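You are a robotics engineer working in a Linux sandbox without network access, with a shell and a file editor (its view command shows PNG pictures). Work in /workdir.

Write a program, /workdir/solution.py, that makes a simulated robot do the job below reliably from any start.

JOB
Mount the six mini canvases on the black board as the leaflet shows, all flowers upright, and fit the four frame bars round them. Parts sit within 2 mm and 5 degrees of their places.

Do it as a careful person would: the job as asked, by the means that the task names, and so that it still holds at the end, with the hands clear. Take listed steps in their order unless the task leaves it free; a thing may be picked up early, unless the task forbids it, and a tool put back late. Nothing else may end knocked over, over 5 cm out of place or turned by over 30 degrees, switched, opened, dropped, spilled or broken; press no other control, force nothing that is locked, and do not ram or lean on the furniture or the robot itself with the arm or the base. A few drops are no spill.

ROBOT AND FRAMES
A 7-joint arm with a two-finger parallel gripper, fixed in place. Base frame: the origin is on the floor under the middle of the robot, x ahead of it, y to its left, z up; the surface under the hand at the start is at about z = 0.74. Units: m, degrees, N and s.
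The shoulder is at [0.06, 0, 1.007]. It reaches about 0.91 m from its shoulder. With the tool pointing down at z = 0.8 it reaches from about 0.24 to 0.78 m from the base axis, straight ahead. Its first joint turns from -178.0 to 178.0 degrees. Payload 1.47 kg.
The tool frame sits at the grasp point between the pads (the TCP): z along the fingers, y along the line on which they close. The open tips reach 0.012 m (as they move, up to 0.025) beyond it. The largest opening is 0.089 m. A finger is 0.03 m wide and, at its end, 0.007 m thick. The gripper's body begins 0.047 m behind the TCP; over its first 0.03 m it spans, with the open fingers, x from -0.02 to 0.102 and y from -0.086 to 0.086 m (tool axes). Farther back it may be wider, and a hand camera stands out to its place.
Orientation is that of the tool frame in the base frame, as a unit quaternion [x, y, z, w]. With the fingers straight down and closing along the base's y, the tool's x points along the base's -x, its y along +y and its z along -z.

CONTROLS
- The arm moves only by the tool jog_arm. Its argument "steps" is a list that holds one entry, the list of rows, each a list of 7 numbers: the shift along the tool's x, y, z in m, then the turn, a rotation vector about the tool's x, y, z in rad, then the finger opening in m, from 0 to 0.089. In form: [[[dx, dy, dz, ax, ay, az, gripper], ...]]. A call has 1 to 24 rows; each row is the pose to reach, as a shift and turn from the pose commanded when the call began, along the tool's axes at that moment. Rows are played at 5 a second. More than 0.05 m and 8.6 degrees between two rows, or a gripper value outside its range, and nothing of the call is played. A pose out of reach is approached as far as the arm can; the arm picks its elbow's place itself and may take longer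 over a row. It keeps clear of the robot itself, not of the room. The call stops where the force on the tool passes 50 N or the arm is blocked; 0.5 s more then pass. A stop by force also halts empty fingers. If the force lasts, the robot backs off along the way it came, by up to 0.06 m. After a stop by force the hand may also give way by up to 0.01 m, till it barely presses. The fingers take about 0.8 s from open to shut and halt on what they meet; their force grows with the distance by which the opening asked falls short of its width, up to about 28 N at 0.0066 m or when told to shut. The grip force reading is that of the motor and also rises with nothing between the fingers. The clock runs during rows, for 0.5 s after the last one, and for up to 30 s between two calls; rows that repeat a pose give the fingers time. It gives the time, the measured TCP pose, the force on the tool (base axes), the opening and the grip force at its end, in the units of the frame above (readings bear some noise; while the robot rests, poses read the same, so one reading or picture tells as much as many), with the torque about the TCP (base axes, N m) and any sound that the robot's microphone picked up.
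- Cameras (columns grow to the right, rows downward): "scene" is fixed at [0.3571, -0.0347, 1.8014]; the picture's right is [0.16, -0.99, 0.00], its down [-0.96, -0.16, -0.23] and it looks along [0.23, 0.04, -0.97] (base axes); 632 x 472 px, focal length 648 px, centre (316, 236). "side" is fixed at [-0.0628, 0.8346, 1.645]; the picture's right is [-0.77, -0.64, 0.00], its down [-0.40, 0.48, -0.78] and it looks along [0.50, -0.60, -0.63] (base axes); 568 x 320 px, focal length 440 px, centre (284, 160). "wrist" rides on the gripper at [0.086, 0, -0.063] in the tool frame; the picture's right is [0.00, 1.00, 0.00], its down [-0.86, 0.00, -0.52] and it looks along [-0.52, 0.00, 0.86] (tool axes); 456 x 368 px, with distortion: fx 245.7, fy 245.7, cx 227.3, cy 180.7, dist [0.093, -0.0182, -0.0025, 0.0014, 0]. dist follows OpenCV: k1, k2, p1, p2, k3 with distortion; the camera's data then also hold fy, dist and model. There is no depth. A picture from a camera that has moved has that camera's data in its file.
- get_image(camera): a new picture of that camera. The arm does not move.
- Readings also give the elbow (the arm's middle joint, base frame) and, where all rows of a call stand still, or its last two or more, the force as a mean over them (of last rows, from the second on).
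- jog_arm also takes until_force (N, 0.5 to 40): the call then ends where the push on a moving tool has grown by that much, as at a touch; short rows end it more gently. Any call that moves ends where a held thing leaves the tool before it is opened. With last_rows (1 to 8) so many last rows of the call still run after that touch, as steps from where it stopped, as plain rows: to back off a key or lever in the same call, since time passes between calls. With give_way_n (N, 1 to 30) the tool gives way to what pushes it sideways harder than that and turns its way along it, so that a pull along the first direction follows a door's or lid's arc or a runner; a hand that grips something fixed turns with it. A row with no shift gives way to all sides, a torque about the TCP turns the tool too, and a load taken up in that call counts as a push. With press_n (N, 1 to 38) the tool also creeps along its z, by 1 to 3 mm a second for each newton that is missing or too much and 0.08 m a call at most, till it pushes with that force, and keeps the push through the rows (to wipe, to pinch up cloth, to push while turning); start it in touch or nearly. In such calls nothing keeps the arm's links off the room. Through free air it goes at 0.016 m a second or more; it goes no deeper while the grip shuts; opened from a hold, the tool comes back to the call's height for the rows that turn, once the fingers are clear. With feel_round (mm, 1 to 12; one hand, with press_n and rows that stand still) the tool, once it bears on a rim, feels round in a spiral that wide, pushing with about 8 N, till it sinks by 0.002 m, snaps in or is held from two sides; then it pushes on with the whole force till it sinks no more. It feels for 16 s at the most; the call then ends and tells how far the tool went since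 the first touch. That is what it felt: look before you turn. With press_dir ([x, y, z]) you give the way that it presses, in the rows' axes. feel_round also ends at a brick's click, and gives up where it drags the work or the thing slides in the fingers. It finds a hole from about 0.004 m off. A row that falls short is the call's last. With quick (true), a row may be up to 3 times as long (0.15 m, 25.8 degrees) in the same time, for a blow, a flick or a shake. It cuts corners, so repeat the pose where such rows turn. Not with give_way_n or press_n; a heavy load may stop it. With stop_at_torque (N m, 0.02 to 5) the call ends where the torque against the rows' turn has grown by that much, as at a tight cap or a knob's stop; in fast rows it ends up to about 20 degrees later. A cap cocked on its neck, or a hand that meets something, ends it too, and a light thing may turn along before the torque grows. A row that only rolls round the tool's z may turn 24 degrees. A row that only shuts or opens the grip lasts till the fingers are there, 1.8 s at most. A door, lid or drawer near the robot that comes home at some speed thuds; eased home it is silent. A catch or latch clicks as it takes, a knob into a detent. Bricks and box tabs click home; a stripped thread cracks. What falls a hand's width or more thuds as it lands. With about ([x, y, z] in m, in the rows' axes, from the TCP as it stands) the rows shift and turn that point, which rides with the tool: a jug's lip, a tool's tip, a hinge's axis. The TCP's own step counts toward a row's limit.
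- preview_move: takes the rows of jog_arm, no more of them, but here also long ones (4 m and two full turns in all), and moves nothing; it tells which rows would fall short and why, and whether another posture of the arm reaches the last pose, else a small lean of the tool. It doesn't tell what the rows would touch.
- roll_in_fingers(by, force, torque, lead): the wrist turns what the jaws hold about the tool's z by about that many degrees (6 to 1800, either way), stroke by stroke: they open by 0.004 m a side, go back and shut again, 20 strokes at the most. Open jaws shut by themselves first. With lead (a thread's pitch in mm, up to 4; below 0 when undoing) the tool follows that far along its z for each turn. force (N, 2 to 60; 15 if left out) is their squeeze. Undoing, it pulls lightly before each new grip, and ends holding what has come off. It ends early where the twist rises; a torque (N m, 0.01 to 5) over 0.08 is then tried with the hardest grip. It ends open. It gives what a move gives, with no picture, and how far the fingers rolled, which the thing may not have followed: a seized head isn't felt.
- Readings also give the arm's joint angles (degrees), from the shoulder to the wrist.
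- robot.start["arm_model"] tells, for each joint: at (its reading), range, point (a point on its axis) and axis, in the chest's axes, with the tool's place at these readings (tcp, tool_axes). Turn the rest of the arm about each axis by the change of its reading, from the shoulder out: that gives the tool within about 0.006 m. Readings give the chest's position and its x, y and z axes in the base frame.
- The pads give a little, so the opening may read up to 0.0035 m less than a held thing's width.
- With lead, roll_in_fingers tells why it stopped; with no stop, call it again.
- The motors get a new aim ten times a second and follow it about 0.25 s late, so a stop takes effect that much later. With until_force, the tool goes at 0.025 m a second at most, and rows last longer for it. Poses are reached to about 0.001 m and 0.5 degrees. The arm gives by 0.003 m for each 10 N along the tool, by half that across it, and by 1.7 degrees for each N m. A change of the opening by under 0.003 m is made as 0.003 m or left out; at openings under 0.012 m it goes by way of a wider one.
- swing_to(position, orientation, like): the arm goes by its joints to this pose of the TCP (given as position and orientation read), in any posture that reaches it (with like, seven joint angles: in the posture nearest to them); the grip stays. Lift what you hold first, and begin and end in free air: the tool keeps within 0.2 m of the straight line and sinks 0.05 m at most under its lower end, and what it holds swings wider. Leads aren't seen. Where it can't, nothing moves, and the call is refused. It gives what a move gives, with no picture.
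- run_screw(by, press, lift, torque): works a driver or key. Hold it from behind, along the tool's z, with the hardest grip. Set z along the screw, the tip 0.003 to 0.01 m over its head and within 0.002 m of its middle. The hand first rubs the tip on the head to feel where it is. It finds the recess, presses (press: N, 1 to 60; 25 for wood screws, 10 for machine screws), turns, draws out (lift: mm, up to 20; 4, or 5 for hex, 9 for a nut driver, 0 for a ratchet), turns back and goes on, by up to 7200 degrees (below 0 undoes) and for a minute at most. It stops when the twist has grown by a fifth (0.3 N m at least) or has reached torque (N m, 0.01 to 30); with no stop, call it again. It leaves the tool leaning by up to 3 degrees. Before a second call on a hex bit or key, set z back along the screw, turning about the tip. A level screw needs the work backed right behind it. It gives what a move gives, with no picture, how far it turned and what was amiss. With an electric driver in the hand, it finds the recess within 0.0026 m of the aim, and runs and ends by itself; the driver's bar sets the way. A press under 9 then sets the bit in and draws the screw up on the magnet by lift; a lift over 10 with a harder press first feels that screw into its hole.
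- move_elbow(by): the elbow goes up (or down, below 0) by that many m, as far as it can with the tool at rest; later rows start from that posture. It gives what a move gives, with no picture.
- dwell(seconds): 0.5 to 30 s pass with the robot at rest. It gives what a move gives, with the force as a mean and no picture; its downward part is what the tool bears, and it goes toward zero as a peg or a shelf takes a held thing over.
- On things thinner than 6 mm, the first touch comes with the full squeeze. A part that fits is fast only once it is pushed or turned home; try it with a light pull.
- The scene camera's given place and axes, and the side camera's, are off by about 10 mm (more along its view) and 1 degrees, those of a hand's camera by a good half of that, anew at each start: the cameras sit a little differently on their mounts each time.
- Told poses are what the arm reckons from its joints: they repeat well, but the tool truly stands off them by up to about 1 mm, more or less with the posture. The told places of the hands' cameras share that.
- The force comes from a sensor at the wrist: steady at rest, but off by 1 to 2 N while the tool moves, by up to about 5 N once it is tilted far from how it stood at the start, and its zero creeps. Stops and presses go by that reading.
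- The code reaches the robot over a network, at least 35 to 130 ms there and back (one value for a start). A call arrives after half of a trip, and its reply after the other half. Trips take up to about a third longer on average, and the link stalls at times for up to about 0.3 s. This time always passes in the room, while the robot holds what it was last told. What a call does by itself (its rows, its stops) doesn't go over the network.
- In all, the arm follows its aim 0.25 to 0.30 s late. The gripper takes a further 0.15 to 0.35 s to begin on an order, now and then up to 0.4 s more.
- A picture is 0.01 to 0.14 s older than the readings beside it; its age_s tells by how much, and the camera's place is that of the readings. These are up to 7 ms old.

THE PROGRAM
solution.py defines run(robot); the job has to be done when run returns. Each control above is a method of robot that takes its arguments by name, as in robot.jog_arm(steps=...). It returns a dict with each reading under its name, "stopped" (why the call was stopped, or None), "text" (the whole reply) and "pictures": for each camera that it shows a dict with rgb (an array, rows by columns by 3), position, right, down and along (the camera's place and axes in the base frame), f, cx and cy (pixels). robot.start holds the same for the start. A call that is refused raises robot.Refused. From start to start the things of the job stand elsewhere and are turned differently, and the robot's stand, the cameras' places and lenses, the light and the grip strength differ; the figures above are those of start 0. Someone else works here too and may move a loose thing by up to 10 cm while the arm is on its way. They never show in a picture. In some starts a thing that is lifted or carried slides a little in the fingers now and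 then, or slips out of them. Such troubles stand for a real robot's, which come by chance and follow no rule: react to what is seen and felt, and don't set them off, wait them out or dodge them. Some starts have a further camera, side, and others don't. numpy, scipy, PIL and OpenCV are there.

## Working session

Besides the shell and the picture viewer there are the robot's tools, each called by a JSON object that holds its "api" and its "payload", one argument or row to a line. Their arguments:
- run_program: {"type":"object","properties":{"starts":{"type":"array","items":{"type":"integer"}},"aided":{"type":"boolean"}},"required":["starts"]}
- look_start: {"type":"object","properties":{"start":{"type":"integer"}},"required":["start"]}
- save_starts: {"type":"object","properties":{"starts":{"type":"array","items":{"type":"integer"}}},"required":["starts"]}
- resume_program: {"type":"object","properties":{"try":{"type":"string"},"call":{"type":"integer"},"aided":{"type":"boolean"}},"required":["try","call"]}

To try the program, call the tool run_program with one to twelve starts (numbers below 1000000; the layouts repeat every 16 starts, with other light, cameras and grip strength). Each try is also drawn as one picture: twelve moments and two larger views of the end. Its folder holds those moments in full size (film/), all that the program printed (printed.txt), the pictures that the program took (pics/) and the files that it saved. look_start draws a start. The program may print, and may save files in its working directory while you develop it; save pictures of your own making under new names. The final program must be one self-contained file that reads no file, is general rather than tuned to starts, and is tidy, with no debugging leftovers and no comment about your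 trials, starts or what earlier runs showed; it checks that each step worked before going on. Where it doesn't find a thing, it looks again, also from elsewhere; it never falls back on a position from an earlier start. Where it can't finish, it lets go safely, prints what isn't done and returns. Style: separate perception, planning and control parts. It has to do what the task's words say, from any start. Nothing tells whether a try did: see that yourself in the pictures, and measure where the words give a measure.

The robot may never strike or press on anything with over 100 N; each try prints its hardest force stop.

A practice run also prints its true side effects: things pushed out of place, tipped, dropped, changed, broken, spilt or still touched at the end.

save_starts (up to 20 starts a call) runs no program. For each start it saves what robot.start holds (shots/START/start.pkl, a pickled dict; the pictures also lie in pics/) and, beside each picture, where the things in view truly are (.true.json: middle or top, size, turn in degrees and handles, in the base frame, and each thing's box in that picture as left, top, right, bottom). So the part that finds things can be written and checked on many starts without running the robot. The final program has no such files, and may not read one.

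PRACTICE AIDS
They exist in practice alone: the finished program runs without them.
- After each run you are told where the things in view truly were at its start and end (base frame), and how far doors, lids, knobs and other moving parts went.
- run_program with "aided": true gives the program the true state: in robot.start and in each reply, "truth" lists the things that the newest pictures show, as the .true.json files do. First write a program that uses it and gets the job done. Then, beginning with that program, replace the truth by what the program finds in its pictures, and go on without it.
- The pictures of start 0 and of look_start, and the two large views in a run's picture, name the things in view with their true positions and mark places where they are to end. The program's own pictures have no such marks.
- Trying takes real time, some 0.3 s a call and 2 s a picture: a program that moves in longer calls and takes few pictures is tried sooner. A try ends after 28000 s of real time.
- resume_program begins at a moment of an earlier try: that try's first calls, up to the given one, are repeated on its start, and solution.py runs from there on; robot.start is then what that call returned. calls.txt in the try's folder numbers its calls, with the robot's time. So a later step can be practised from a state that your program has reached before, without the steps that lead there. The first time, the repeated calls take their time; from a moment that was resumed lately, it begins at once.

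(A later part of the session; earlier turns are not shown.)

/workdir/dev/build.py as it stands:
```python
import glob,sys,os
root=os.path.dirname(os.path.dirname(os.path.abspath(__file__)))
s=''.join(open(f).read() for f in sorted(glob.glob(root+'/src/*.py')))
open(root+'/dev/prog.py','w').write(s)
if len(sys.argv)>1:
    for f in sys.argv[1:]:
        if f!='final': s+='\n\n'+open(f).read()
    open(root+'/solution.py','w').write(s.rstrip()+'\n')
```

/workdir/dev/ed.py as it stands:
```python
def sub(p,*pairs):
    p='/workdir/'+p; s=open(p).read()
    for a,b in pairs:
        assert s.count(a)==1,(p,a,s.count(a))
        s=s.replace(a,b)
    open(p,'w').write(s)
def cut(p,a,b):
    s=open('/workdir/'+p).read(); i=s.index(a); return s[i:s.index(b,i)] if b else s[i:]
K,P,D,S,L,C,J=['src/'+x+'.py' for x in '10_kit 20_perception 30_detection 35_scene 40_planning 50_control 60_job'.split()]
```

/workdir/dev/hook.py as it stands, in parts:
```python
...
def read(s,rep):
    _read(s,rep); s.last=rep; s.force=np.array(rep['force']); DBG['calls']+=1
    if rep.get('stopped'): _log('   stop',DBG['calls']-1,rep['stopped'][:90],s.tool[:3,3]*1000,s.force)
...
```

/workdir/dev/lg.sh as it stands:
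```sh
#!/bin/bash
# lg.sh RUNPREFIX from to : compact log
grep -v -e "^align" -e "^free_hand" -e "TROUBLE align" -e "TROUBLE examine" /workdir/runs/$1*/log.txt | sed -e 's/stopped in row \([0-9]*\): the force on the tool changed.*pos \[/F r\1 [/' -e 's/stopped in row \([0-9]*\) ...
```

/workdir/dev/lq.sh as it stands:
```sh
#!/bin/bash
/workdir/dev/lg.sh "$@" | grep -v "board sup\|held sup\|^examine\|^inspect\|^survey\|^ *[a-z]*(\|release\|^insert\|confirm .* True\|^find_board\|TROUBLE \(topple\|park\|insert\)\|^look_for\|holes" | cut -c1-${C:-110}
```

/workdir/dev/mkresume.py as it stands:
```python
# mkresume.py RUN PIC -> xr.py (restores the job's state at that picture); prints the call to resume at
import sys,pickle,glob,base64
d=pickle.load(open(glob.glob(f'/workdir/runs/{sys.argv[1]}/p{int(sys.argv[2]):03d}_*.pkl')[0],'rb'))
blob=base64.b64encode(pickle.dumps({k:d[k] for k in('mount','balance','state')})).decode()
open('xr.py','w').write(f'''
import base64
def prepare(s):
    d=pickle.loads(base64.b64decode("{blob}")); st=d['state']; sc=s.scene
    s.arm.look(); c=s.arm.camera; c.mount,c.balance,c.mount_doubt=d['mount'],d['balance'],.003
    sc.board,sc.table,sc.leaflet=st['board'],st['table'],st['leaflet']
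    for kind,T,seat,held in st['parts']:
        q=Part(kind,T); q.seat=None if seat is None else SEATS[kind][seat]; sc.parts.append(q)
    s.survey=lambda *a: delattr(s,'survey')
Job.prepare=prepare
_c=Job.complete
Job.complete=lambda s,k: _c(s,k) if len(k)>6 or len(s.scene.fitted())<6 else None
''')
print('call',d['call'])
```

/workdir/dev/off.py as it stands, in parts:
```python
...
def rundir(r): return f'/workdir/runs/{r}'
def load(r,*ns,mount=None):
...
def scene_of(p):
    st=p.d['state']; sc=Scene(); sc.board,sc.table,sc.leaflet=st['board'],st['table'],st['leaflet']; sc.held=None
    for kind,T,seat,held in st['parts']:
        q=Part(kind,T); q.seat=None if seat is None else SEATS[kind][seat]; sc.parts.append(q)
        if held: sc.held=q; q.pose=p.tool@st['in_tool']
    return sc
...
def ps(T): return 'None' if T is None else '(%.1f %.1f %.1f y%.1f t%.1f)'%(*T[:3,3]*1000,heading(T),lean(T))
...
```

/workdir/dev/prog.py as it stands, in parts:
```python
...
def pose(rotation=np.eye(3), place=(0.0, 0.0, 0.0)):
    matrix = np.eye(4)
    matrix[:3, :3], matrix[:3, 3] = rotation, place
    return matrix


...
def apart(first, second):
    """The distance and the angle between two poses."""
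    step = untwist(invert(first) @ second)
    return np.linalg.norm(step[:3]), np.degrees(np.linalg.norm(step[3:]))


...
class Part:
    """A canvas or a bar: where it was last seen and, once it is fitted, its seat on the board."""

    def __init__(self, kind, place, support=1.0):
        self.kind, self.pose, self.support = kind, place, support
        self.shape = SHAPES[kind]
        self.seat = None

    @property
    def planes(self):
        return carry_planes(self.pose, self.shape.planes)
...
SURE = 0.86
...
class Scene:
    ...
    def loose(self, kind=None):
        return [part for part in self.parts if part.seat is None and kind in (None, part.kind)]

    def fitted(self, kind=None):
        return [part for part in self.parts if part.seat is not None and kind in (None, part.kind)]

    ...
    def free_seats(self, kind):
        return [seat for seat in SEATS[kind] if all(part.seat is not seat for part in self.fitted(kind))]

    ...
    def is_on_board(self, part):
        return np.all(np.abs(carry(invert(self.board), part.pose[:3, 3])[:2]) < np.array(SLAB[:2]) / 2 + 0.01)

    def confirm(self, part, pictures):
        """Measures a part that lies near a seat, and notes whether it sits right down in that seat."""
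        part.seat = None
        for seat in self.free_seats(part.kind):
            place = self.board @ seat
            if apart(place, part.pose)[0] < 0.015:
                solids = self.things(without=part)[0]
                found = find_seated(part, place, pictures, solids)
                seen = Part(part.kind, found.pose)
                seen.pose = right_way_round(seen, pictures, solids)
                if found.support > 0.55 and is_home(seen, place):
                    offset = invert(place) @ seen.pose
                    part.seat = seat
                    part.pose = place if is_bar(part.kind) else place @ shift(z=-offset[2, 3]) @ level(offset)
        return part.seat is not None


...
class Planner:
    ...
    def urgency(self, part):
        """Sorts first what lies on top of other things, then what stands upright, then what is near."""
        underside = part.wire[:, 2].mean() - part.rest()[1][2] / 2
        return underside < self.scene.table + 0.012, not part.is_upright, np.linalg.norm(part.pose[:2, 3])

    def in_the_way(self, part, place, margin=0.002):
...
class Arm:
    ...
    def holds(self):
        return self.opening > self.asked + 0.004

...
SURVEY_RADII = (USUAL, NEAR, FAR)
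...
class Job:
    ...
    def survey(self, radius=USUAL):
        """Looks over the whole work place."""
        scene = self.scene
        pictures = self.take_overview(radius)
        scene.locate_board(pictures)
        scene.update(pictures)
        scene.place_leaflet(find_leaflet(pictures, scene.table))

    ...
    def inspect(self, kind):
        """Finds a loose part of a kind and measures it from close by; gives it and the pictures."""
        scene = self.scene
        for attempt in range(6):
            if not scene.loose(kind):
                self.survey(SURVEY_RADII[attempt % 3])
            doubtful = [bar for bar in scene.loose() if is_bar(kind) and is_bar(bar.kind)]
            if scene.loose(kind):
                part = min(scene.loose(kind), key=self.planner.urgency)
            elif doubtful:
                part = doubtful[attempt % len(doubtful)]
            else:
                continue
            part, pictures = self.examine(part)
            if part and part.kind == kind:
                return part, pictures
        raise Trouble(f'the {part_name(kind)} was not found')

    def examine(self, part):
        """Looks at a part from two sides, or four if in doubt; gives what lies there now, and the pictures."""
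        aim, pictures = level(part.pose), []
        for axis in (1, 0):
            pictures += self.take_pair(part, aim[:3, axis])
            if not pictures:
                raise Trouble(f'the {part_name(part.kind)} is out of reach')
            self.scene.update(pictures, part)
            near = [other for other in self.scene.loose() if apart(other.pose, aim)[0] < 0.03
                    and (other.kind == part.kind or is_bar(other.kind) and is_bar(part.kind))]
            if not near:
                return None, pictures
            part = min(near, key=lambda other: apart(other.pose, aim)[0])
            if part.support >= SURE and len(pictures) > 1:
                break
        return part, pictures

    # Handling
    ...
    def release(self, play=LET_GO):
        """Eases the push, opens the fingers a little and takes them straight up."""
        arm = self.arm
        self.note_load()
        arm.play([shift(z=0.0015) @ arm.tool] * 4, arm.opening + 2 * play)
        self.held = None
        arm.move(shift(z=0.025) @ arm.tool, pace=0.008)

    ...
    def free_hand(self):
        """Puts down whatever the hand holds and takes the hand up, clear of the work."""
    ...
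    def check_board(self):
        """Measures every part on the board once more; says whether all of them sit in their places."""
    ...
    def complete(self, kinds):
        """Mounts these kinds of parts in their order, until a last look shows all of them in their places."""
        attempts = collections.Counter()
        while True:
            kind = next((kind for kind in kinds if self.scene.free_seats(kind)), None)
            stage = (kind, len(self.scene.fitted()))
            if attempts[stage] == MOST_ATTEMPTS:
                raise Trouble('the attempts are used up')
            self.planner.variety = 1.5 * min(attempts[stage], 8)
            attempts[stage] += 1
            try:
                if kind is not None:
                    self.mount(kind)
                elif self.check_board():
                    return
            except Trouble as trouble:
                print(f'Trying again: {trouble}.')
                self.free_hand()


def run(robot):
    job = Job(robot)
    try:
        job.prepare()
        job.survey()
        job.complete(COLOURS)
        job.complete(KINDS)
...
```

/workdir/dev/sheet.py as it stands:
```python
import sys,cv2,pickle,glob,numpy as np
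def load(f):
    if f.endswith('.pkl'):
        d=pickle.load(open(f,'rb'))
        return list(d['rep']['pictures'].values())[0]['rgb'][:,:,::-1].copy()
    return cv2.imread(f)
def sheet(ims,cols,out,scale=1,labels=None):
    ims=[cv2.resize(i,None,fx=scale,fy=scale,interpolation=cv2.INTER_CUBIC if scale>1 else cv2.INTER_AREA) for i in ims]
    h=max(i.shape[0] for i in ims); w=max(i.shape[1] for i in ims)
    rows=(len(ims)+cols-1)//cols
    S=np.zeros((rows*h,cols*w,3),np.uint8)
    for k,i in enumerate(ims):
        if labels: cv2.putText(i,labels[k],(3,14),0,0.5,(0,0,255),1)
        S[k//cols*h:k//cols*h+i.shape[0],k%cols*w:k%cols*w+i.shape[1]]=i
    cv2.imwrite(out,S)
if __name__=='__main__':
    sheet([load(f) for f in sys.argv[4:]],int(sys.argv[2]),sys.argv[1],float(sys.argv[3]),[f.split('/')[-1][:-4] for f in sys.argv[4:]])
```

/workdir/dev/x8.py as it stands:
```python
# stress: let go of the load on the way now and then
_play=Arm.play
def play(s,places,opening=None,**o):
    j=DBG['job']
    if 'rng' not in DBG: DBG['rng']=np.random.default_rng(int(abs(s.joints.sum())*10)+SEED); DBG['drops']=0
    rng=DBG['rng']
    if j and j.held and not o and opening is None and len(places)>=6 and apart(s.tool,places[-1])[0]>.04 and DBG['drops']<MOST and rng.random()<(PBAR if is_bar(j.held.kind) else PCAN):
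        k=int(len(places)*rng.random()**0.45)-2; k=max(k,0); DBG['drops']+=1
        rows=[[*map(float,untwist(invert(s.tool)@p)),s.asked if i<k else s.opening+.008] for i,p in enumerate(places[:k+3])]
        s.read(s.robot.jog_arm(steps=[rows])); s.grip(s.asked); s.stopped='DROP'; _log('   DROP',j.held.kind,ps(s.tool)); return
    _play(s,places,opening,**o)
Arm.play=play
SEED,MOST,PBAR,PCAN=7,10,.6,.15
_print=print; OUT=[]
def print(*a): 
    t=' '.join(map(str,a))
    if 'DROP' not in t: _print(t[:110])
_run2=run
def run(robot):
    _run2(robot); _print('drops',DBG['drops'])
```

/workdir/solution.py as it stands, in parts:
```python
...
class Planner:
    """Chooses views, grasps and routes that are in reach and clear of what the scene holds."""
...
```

{"api": "resume_program", "payload": {
  "try": "038_start310",
  "call": 546,
  "aided": true
}}

```text
start 310: the program ran to its end; ended at 3495 s after 1372 calls; force stops 0; side effects: none; picture: runs/040_start310/film.png
truly, at the start (base frame, m): backing board middle [0.678, -0.053, 0.753], turned -91.0 degrees; blue mini canvas middle [0.689, 0.21, 0.753], turned -171.0 degrees; teal mini canvas middle [0.555, 0.136, 0.753], turned 130.0 degrees; green mini canvas middle [0.712, 0.315, 0.753], turned -95.0 degrees; yellow mini canvas middle [0.583, 0.231, 0.753], turned 82.0 degrees; orange mini canvas middle [0.612, 0.32, 0.753], turned 85.0 degrees; pink mini canvas middle [0.762, 0.119, 0.751], turned 70.0 degrees; long frame bar middle [0.643, -0.254, 0.761], turned -173.0 degrees; short frame bar middle [0.675, -0.287, 0.761], turned -173.0 degrees; long frame bar middle [0.655, -0.353, 0.761], turned 7.0 degrees; short frame bar middle [0.661, -0.403, 0.761], turned 7.0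 degrees; mini canvas board middle [0.658, 0.237, 0.743], turned -93.0 degrees
truly, at the end (base frame, m): backing board middle [0.635, -0.05, 0.753], turned -91.0 degrees; blue mini canvas middle [0.679, 0.015, 0.765], turned -91.0 degrees; teal mini canvas middle [0.678, -0.05, 0.765], turned -91.0 degrees; green mini canvas middle [0.678, -0.116, 0.765], turned -91.0 degrees; yellow mini canvas middle [0.592, -0.116, 0.765], turned -91.0 degrees; orange mini canvas middle [0.592, -0.049, 0.765], turned -91.0 degrees; pink mini canvas middle [0.593, 0.016, 0.765], turned -91.0 degrees; long frame bar middle [0.537, -0.049, 0.769], turned 90.0 degrees; short frame bar middle [0.634, -0.161, 0.769], turned 180.0 degrees; long frame bar middle [0.734, -0.052, 0.769], turned -91.0 degrees; short frame bar middle [0.636, 0.06, 0.769], turned -1.0 degrees; frame bar board middle [0.652, -0.328, 0.743], turned -83.0 degrees; float frame leaflet middle [0.932, -0.012, 0.873], turned -90.0 degrees; mini canvas board middle [0.658, 0.237, 0.743], turned -93.0 degrees
Trying again: the long frame bar did not come to rest over its place.
Trying again: the long frame bar did not come to rest over its place.
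Trying again: the long frame bar did not come to rest over its place.
Trying again: the long frame bar did not come to rest over its place.
Trying again: a move ended early (out of reach).
Trying again: the long frame bar did not come to rest over its place.
Trying again: the long frame bar did not come to rest over its place.
Trying again: the long frame bar did not come to rest over its place.
Trying again: the long frame bar did not come to rest over its place.
Trying again: a move ended early (out of reach).
Trying again: a move ended early (out of reach).
Trying again: the long frame bar did not come to rest over its place.
Trying again: a move ended early (out of reach).
Trying again: the orange canvas was not found.
Done: the six canvases and the four frame bars sit in their places.
pics 373 cpu 198
```

```bash
cd /workdir/dev; ./lq.sh 040_start310 | head -70; python3 mkresume.py 038_start308 109; python3 build.py hook.py xr.py
```

```text
 -> long(801.6 73.4 747.9 y99.7 t90.7) s0.88 [ -0.4 0.4 -0.1 179.7 0.7]
topple call 9 pic 6 long
swing from [-144. 35. 143. 151. -46. 26. 34.]
park call 50 pic 25 long
pick call 50 pic 25 long
 -> long(801.8 73.2 747.0 y-80.3 t89.0) s0.88 [-0.2 0.2 -1. -0.3 -1. ] open 48.4 w 31.7 pitch 16 cost 10.0 j [
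set_down call 65 pic 26
 stop 68 stopped in row 12: the force on the tool changed by as much as was asked; the commanded po [501.7 373
 -> long(452.2 330.7 747.2 y-144.1 t90.0) s0.92 [ 0.2 -0.3 -0.8 -0.1 0. ]
topple call 75 pic 28 long
pick call 92 pic 36 long
 -> long(452.2 330.7 747.2 y-144.1 t89.9) s0.92 [ 0.2 -0.3 -0.8 -0.1 -0.1] open 48.4 w 31.7 pitch 15 cost 0.0 
 stop 114 F r7 [ 493.5 -341.8 776.1] [-0.3 -0.8 0.6]
 -> long(558.2 -348.3 760.2 y-173.4 t0.3) s0.98 [ 0.2 0.7 -0.8 -0.4 0.3]
pick call 122 pic 39 long
 -> long(558.1 -348.3 760.4 y-173.4 t0.5) s0.98 [ 0.1 0.7 -0.6 -0.4 0.5] open 31.6 w 16.0 pitch 8 cost 0.5 j [
set_down call 167 pic 50
 stop 169 stopped in row 12: the force on the tool changed by as much as was asked; the commanded po [ 452.9 -
 -> long(417.2 -137.2 753.9 y162.2 t0.1) s0.94 [-0.8 0.8 -1.1 0.2 0.1]
pick call 177 pic 52 long
 -> long(417.2 -137.2 754.0 y162.2 t0.3) s0.94 [-0.8 0.8 -1. 0.2 0.3] open 31.6 w 16.0 pitch 0 cost 0.0 j [-19
set_down call 215 pic 63
 stop 217 stopped in row 12: the force on the tool changed by as much as was asked; the commanded po [ 449.3 -
 -> long(418.0 -134.6 754.5 y162.1 t0.1) s0.95 [ 0. 0.4 -0.5 0.1 0.1]
pick call 225 pic 65 long
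 -> long(418.0 -134.6 754.6 y162.1 t0.1) s0.95 [ 0. 0.4 -0.4 0.1 0.1] open 31.6 w 16.0 pitch 0 cost 0.0 j [-17
set_down call 270 pic 76
 stop 272 stopped in row 10: the force on the tool changed by as much as was asked; the commanded po [ 448. -1
 -> long(418.1 -135.4 755.0 y161.6 t0.1) s0.95 [ 0.1 0.6 -0. -0.4 0.1]
pick call 280 pic 78 long
 -> long(418.1 -135.5 755.0 y161.5 t0.1) s0.95 [ 0.1 0.5 -0. -0.5 0.1] open 31.6 w 16.0 pitch 0 cost 0.0 j [ -
set_down call 326 pic 89
 stop 328 stopped in row 12: the force on the tool changed by as much as was asked; the commanded po [ 449.5 -
 -> long(418.1 -135.0 754.4 y161.7 t0.1) s0.94 [ 0.1 -0. -0.6 -0.3 0.1]
pick call 336 pic 91 long
 -> long(418.2 -135.0 754.4 y161.7 t0.1) s0.94 [ 0.2 -0. -0.6 -0.3 0.1] open 31.6 w 16.0 pitch 0 cost 0.0 j [ 
 TROUBLE find_board_again a move ended early (out of reach)
set_down call 372 pic 99
 stop 374 stopped in row 11: the force on the tool changed by as much as was asked; the commanded po [ 448.2 -
 -> long(419.2 -133.4 754.3 y161.1 t0.4) s0.96 [ 0.2 0.6 -0.7 0.1 0.4]
pick call 382 pic 101 long
 -> long(419.2 -133.4 754.4 y161.1 t0.4) s0.96 [ 0.2 0.6 -0.6 0.1 0.4] open 31.6 w 16.0 pitch 8 cost 0.5 j [ -
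set_down call 424 pic 112
 stop 426 stopped in row 11: the force on the tool changed by as much as was asked; the commanded po [ 453.7 -
 -> long(418.5 -135.2 754.5 y162.0 t0.3) s0.94 [-0.5 -0.2 -0.5 0. 0.3]
pick call 434 pic 114 long
 -> long(418.5 -135.1 754.5 y162.0 t0.1) s0.94 [-0.5 -0.1 -0.5 0. 0.1] open 31.6 w 16.0 pitch 0 cost 1.0 j [ 1
set_down call 477 pic 125
 stop 479 stopped in row 12: the force on the tool changed by as much as was asked; the commanded po [ 461.5 -
 -> long(418.3 -134.4 755.0 y161.6 t0.2) s0.94 [ 0.3 0.6 0. -0.4 0.2]
pick call 487 pic 127 long
 -> long(418.4 -134.4 755.0 y161.6 t0.2) s0.94 [ 0.4 0.6 0. -0.4 0.2] open 31.6 w 16.0 pitch 0 cost 1.0 j [ 2.
set_down call 529 pic 138
 stop 531 stopped in row 12: the force on the tool changed by as much as was asked; the commanded po [ 461.4 -
 -> long(418.3 -137.5 754.5 y162.4 t0.2) s0.94 [-0.7 0.5 -0.5 0.4 0.2]
pick call 539 pic 140 long
 -> long(418.4 -137.5 754.5 y162.4 t0.2) s0.94 [-0.6 0.5 -0.5 0.4 0.2] open 31.6 w 16.0 pitch 0 cost 1.0 j [ -
set_down call 583 pic 151
 stop 585 stopped in row 12: the force on the tool changed by as much as was asked; the commanded po [ 460.2 -
 -> long(417.5 -136.2 754.9 y162.0 t0.1) s0.95 [-0.5 0.8 -0.1 0. 0.1]
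pick call 593 pic 153 long
 -> long(417.4 -136.3 754.9 y162.0 t0.2) s0.95 [-0.6 0.7 -0.1 0. 0.2] open 31.6 w 16.0 pitch 8 cost 0.5 j [ -5
 TROUBLE find_board_again a move ended early (out of reach)
set_down call 611 pic 155
 stop 614 stopped in row 12: the force on the tool changed by as much as was asked; the commanded po [520.1 -3
 -> long(519.3 -0.6 754.3 y90.2 t0.3) s0.99 [-0.7 0.4 -0.7 0.2 0.3]
pick call 623 pic 157 long
 -> long(519.5 -0.7 754.7 y90.1 t0.4) s0.99 [-0.5 0.3 -0.3 0.1 0.4] open 31.6 w 16.0 pitch 16 cost 2.1 j [ 44.
 stop 642 F r5 [778.9 -81.5 826.7] [ 0.1 -0.3 0.9]
 -> long(799.3 -44.0 778.6 y-99.5 t88.3) s0.86 [-0.7 -0. -0.4 -0.5 -0.7]
call 488
```

```bash
cd /workdir/dev; ./lg.sh 040_start310 39 50 | cut -c1-100 | head -24; echo ...;  ./lq.sh 040_start310 157 999 | grep -v "^ stop\|^pick\|^set_d" | cut -c1-75 | awk '{printf "%s|", $0} END{print ""}' | cut -c1-5000; python3 off.py 040_start310 3 1 o 40 41 157
```

```text
pick call 122 pic 39 long
 -> long(558.1 -348.3 760.4 y-173.4 t0.5) s0.98 [ 0.1 0.7 -0.6 -0.4 0.5] open 31.6 w 16.0 pitch 8 co
insert call 136 pic 40
 held sup 0.88 [-0.39 0.05 1.39] [ 0.03 0.62 -0.21] [-0.5 0.7 0.4 -0.2 -0.3]
 board sup 0.62 [0.05 0.09 0.76] [-0.06 -0.05 -0.16]
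find_board_again call 138 pic 41
 board sup 0.77 [ 0.22 0.35 -0.05] [-0.08 -0.02 -0.1 ]
 held sup 0.85 [ 0.12 -0.03 -0.2 ] [ 0.03 -0.16 -0.02] [-0.6 0.2 0.9 0.1 -0.8]
 board sup 0.59 [-0.35 -0.41 0.77] [ 0.01 -0.02 -0.16]
find_board_again call 144 pic 43
 board sup 0.78 [-0.16 0.18 0.11] [0.01 0. 0.11]
 held sup 0.84 [-0.17 0.02 0.35] [ 0.02 0.17 -0.04] [-0.6 0.3 0.8 -0. -0.6]
 board sup 0.59 [-0.2 -0.35 0.77] [ 0.01 -0.02 -0.25]
find_board_again call 150 pic 45
 board sup 0.79 [-0.17 -0.38 -0.17] [-0.02 0. 0.04]
 held sup 0.87 [ 0.19 -0.02 -0.43] [ 0.04 -0.21 0.03] [-0.1 0.7 0.8 0.1 -0.6]
 board sup 0.60 [-0.03 0.06 0.71] [ 0.03 -0.03 -0.33]
find_board_again call 156 pic 47
 board sup 0.78 [ 0.12 0.17 -0.09] [ 0.01 -0.02 -0.1 ]
 held sup 0.88 [-0.07 -0.04 -0.04] [ 0.04 0.02 -0.05] [ 0.3 0.7 0.8 -0.3 0.4]
 board sup 0.62 [-0.26 0.01 0.87] [ 0.02 0.01 -0.21]
find_board_again call 162 pic 49
 board sup 0.77 [0.22 0.15 0.07] [ 0.01 -0.01 0.05]
 TROUBLE insert the long frame bar did not come to rest over its place
...
 -> long(519.5 -0.7 754.7 y90.1 t0.4) s0.99 [-0.5 0.3 -0.3 0.1 0.4] open 31| -> long(799.3 -44.0 778.6 y-99.5 t88.3) s0.86 [-0.7 -0. -0.4 -0.5 -0.7]|topple call 651 pic 161 long|swing from [ 40. -37. -41. 150. -51. 28. 37.]|park call 688 pic 178 long| -> long(799.3 -44.0 778.3 y-99.3 t87.9) s0.88 [-0.7 0. -0.7 -0.3 -1.1] ope| -> long(450.6 328.1 747.1 y-53.8 t90.9) s0.99 [-0.4 0.1 -0.9 0.2 0.9]|topple call 709 pic 181 long| -> long(450.6 328.2 747.1 y-53.8 t90.8) s0.99 [-0.4 0.2 -0.9 0.2 0.8] open| -> long(592.8 308.0 760.0 y-6.6 t0.2) s0.99 [ 0.8 0. -1. 0.4 0.2]| -> long(592.6 308.0 760.1 y-6.5 t0.4) s0.99 [ 0.6 0. -0.9 0.5 0.4] open 31|swing from [-144. 35. 142. 151. -47. 26. 34.]| -> long(418.2 -135.8 754.4 y-17.9 t0.2) s0.97 [ 0.2 0.2 -0.6 0.1 0.2]| -> long(418.1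 -135.8 754.4 y-18.0 t0.1) s0.97 [ 0.1 0.2 -0.6 0. 0.1] open | -> long(777.5 -51.0 790.1 y-91.6 t10.4) s0.97 [-0.5 0. -0.9 0.4 0.4]| -> long(777.5 -51.0 790.2 y-91.4 t10.2) s0.97 [-0.5 0. -0.8 0.6 0.2]| -> long(777.7 -51.3 791.0 y-91.4 t10.1) s0.98 [-0.3 -0.3 -0. 0.6 0.1]|swing from [-54. -46. 51. 148. 65. 38. -46.]|park call 896 pic 240 short| -> short(706.4 -95.2 780.3 y-0.0 t79.6) s0.92 [ 31.4 191.8 19.3 173. 79.6]| -> long(814.2 -14.2 747.2 y91.6 t89.2) s0.94 [ 0.2 0.8 -0.8 179.6 -0.8]|topple call 927 pic 245 long|swing from [-33. -34. 35. 151. 45. 25. -32.]|pull_board call 960 pic 260| -> long(814.0 -14.4 747.0 y-88.4 t90.8) s0.96 [ 0. 0.6 -1. -0.4 0.8]|topple call 981 pic 265 long|swing from [-142. 36. 141. 150. -49. 27. 36.]|push call 1014 pic 280 long| -> long(792.6 -34.6 747.8 y-88.3 t90.4) s0.86 [-0.4 0.4 -0.2 -0.3 0.4]|topple call 1028 pic 282 long|swing from [-138. 38. 137. 150. -53. 29. 38.]| -> long(792.6 -35.0 747.8 y-88.3 t90.3) s0.86 [-0.4 0. -0.2 -0.3 0.3] open|swing from [-20. -31. 22. 153. 29. 19. -21.]| -> long(619.8 328.8 760.0 y91.1 t0.4) s0.96 [-0.2 -0.2 -1. 0.1 0.4]| -> long(619.8 328.8 760.1 y91.1 t0.3) s0.96 [-0.2 -0.2 -0.9 0.1 0.3] open | -> (635.1 -49.9 753.8 y-90.7 t0.1) leaflet (840.0 -6.7 739.5 y-91.0 t0.0) | -> (634.7 -50.2 754.6 y-90.7 t0.2) leaflet (840.0 -6.7 739.5 y-91.0 t0.0) | -> long(429.0 -294.3 748.3 y-125.5 t89.6) s0.98 [-0. -0.3 0.3 0.5 -0.4]|topple call 1140 pic 315 long| -> long(428.8 -294.4 748.2 y-125.5 t89.6) s0.98 [-0.2 -0.4 0.2 0.5 -0.4] o| -> long(570.4 190.4 760.6 y155.9 t0.3) s0.93 [-0.6 0.4 -0.4 -0.1 0.3]| -> long(570.6 190.3 760.5 y155.9 t0.1) s0.93 [-0.4 0.3 -0.5 -0.1 0.1] open| -> short(675.1 -286.7 760.2 y-172.5 t0.4) s0.99 [ 0.1 0.3 -0.8 0.5 0.4]| -> short(675.3 -286.7 760.3 y-172.5 t0.4) s0.99 [ 0.3 0.3 -0.7 0.5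 0.4] op| -> short(660.6 -402.7 760.6 y6.7 t0.2) s0.99 [-0.4 0.3 -0.4 -0.3 0.2]| -> short(660.7 -402.6 760.7 y6.7 t0.3) s0.99 [-0.3 0.4 -0.3 -0.3 0.3] open|check_board call 1272 pic 342| confirm orange False| confirm orange False| -> orange(590.6 -62.9 770.3 y-92.9 t17.5) s0.97 [-0.4 0.1 -0.7 -0.9 -0.5]| confirm orange False|push call 1288 pic 350 orange| -> orange(591.0 -54.3 768.3 y-90.4 t18.4) s0.90 [-1. 0.7 -0.7 0.6 -0.6]| confirm orange False|push call 1300 pic 352 orange| -> orange(591.9 -51.8 767.2 y-91.1 t15.2) s0.95 [-0.1 0.2 -0.8 -0.1 -0.8]| confirm orange False [1.5 0. 4.3] [ 3.4 2.1 -0.1] [ 0.2 0.7 0.1 0.4 -12.1]|push call 1312 pic 354 orange| -> orange(592.2 -50.8 767.9 y-90.6 t9.5) s0.95 [ 0.2 0.2 -0.1 0.4 -1.5]| confirm orange False [ 1. -0.1 3.9] [-0.4 7.2 0.1] [ 0.1 0.2 -0.3 0.5 -3.7|push call 1326 pic 356 orange| TROUBLE inspect the orange canvas was not found|swing from [-138. 38. 138. 150. -54. 30. 39.]| -> orange(591.9 -48.9 764.9 y-90.8 t1.1) s0.99 [-0.1 0.1 -0.1 0.2 1.1]|check_board call 1364 pic 370|
```

View /workdir/view/a.png

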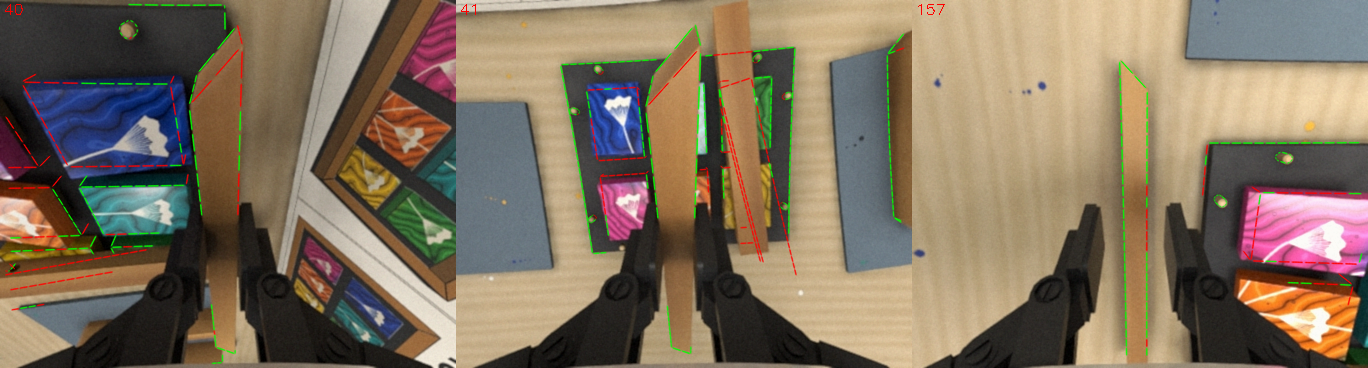

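```bash
cd /workdir/dev; python3 - <<'E'
from off import *
for n in range(354,371):
    p=load('040_start310',n)[0]; sc=scene_of(p); print(n,glob.glob(rundir('040_start310')+f'/p{n}_*')[0].split('_')[-1],[(q.kind,ps(q.pose)) for q in sc.loose()])
E
python3 off.py 040_start310 4 .75 o 356 357 358 359
```

```text
354 examine.pkl [('orange', '(592.2 -49.9 767.2 y-90.5 t15.2)')]
355 examine.pkl [('orange', '(592.2 -49.9 767.2 y-90.5 t15.2)')]
356 examine.pkl [('orange', '(592.1 -49.9 767.9 y-90.6 t9.5)')]
357 examine.pkl [('orange', '(592.1 -49.9 767.9 y-90.6 t9.5)')]
358 examine.pkl [('orange', '(554.9 -40.5 755.4 y-1.8 t22.1)')]
359 examine.pkl [('orange', '(554.9 -40.5 755.4 y-1.8 t22.1)')]
360 examine.pkl [('orange', '(592.1 -48.9 765.1 y-90.8 t0.5)')]
361 examine.pkl [('orange', '(592.1 -48.9 765.1 y-90.8 t0.5)')]
362 examine.pkl [('orange', '(553.6 -40.2 755.5 y-2.2 t22.1)')]
363 examine.pkl [('orange', '(553.6 -40.2 755.5 y-2.2 t22.1)')]
364 examine.pkl [('orange', '(592.1 -48.7 764.8 y-90.8 t0.6)')]
365 examine.pkl [('orange', '(592.1 -48.7 764.8 y-90.8 t0.6)')]
366 examine.pkl [('orange', '(581.6 42.6 782.2 y99.2 t64.7)')]
367 examine.pkl [('orange', '(581.6 42.6 782.2 y99.2 t64.7)')]
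368 examine.pkl [('orange', '(592.0 -48.6 765.3 y-91.2 t1.5)')]
369 examine.pkl [('orange', '(592.0 -48.6 765.3 y-91.2 t1.5)')]
370 again.pkl []
```

View /workdir/view/a.png

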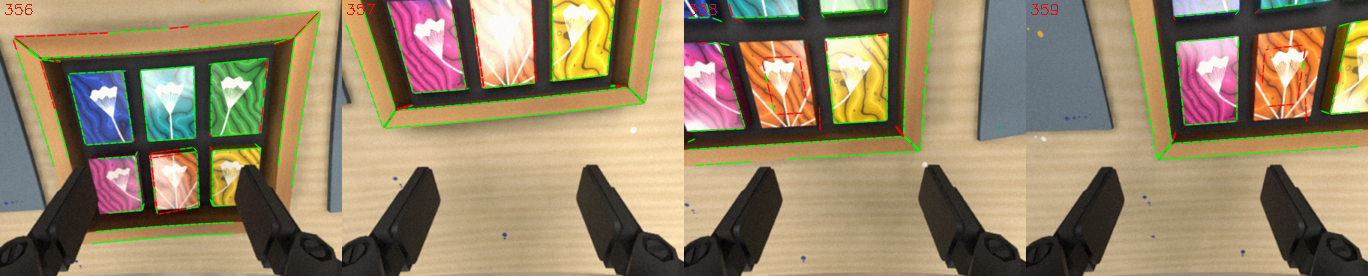

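```bash
cd /workdir/dev; cat > e3.py <<'E'
from ed import *
sub(J,('''        for attempt in range(6):
            if not scene.loose(kind):
                self.survey(SURVEY_RADII[attempt % 3])
''','''        radii, wanted = itertools.cycle(SURVEY_RADII), len(scene.free_seats(kind))
        for attempt in range(6):
            if len(scene.loose(kind)) < wanted:
                self.survey(next(radii))
                wanted = 1
'''),
('''            if not near:
                return None, pictures
            part = min(near, key=lambda other: apart(other.pose, aim)[0])
            if part.support >= SURE and len(pictures) > 1:
                break
        return part, pictures
''','''            part = min(near, key=lambda other: apart(other.pose, aim)[0], default=part)
            if near and part.support >= SURE and len(pictures) > 1:
                break
        return (part if near else None), pictures
'''),
('''            self.held = None
        if arm.holds():''','''            self.held.support, self.held = 0.0, None
        if arm.holds():'''),
('''        attempts = collections.Counter()
''','''        attempts, is_disturbed = collections.Counter(), False
'''),
('''                self.free_hand()


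def run''','''                self.free_hand()
                is_disturbed = True
            if is_disturbed and self.scene.is_board_clear():
                is_disturbed = False
                with contextlib.suppress(Trouble):
                    self.check_board()


def run'''),
('''        """Mounts these kinds of parts in their order, until a last look shows all of them in their places."""
''','''        """Mounts these kinds of parts in their order, until a last look shows all of them in their places.

        After any trouble, what has been mounted so far is checked again.
        """
'''))
sub(L,('''        """Sorts first what lies on top of other things, then what stands upright, then what is near."""
''','''        """Sorts first what was dropped, then what lies on top of other things, stands upright, or is near."""
'''),
('''        return underside < self.scene.table + 0.012, not part.is_upright, np.linalg.norm(part.pose[:2, 3])
''','''        return (part.support > 0, underside < self.scene.table + 0.012, not part.is_upright,
                np.linalg.norm(part.pose[:2, 3]))
'''))
sub(S,('''    def confirm(self, part, pictures):''','''    def is_board_clear(self):
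        """Whether all loose parts have been seen to lie off the board."""
        return all(part.support > 0 and not self.is_on_board(part) for part in self.loose())

    def confirm(self, part, pictures):'''))
sub(K,('''    """A canvas or a bar: where it was last seen and, once it is fitted, its seat on the board."""
''','''    """A canvas or a bar: its pose, how well pictures bear that out, and its seat on the board once it is fitted."""
'''))
E
python3 e3.py; python3 build.py hook.py xr.py; python3 - <<'E'
class A: pass
a=A(); a.held=A(); h=a.held
a.held.support, a.held = 0.0, None
print(h.support,a.held)
E
```

```text
0.0 None
```

{"api": "resume_program", "payload": {
  "try": "038_start308",
  "call": 488,
  "aided": true
}}

```text
start 308: the program ran to its end; ended at 1237 s after 334 calls; force stops 0; side effects: none; picture: runs/041_start308/film.png
truly, at the start (base frame, m): backing board middle [0.526, 0.021, 0.753], turned -1.0 degrees; blue mini canvas middle [0.655, 0.29, 0.753], turned -90.0 degrees; teal mini canvas middle [0.543, 0.197, 0.753], turned 114.0 degrees; green mini canvas middle [0.616, 0.384, 0.753], turned 112.0 degrees; yellow mini canvas middle [0.555, 0.29, 0.753], turned -90.0 degrees; orange mini canvas middle [0.463, 0.361, 0.747], turned -150.0 degrees; pink mini canvas middle [0.704, 0.2, 0.753], turned -9.0 degrees; long frame bar middle [0.605, -0.172, 0.761], turned 176.0 degrees; short frame bar middle [0.563, -0.224, 0.761], turned -1.0 degrees; long frame bar middle [0.599, -0.272, 0.761], turned -4.0 degrees; short frame bar middle [0.595, -0.322, 0.761], turned -4.0 degrees; red painting t-shirt middle [0.556, -0.529, 0.775], its own corners (two of the hem, then the upper outer ends) [[0.496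, -0.553, 0.741], [0.547, -0.506, 0.741], [0.662, -0.54, 0.741], [0.58, -0.568, 0.741]], the middle of its top edge [0.572, -0.55, 0.817], 17% lying open; frame bar board middle [0.6, -0.247, 0.743], turned -94.0 degrees
truly, at the end (base frame, m): backing board middle [0.524, 0.021, 0.753], turned -1.0 degrees; blue mini canvas middle [0.458, 0.065, 0.765], turned -1.0 degrees; teal mini canvas middle [0.524, 0.064, 0.765], turned -1.0 degrees; green mini canvas middle [0.591, 0.063, 0.765], turned -1.0 degrees; yellow mini canvas middle [0.589, -0.023, 0.765], turned -1.0 degrees; orange mini canvas middle [0.523, -0.022, 0.765], turned -1.0 degrees; pink mini canvas middle [0.457, -0.022, 0.765], turned -1.0 degrees; long frame bar middle [0.523, -0.078, 0.769], turned 179.0 degrees; short frame bar middle [0.635, 0.018, 0.769], turned -91.0 degrees; long frame bar middle [0.526, 0.119, 0.769], turned -1.0 degrees; short frame bar middle [0.413, 0.022, 0.769], turned 89.0 degrees; frame bar board middle [0.598, -0.246, 0.743], turned -96.0 degrees; float frame leaflet middle [0.869, 0.037, 0.873], turned -88.0 degrees; mini canvas board middle [0.605, 0.29, 0.743], turned -90.0 degrees
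Trying again: something is in the way of the fingers at the short frame bar.
Trying again: a move ended early (stopped in row 3: the held thing left the tool).
Done: the six canvases and the four frame bars sit in their places.
pics 99 cpu 20
```

```bash
cd /workdir/dev; cat > lr.sh <<'E'
#!/bin/bash
/workdir/dev/lq.sh "$@" | grep -v "^ stop\|^set_d\|open [0-9]\|^swing" | sed -e 's/ call [0-9]* pic / /' -e 's/ s[01]\.[0-9]* \[.*//' -e 's/\.[0-9]\([ )]\)/\1/g' | cut -c1-60 | awk '{printf "%s|", $0} END{print ""}' | cut -c1-${M:-4000}
E
chmod +x lr.sh; ./lr.sh 041_start308
```

```text
 -> short(530 -116 747 y170 t90)|topple 4 short|pick 12 short| TROUBLE pick something is in the way of the fingers at the |check_board 13| -> short(529 -116 747 y-9 t89)|topple 19 short|park 36 short|pick 36 short| TROUBLE pick a move ended early (stopped in row 3: the held| -> short(529 -116 747 y-9 t89)|topple 39 short|park 56 short|pick 56 short|check_board 57| -> short(390 282 747 y126 t90)|topple 63 short|pick 71 short| -> short(490 -302 760 y53 t0)|pick 74 short| -> short(670 4 747 y-94 t90)|topple 81 short|pick 89 short| -> short(533 375 759 y-47 t0)|pick 92 short|check_board 96|
```

```bash
cd /workdir/dev
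python3 build.py final; cp ../solution.py final_v3.py; python3 -c "import ast;ast.parse(open('../solution.py').read())"; awk 'length>120' ../solution.py | wc -l; grep -c "is_board_clear\|note_stop\|is_trapped\|rolling_grasps" ../solution.py; sed -i 's/SEED,MOST,PBAR,PCAN=.*/SEED,MOST,PBAR,PCAN=11,8,.55,.2/' x8.py; python3 build.py hook.py x8.py
```

```text
0
9
```

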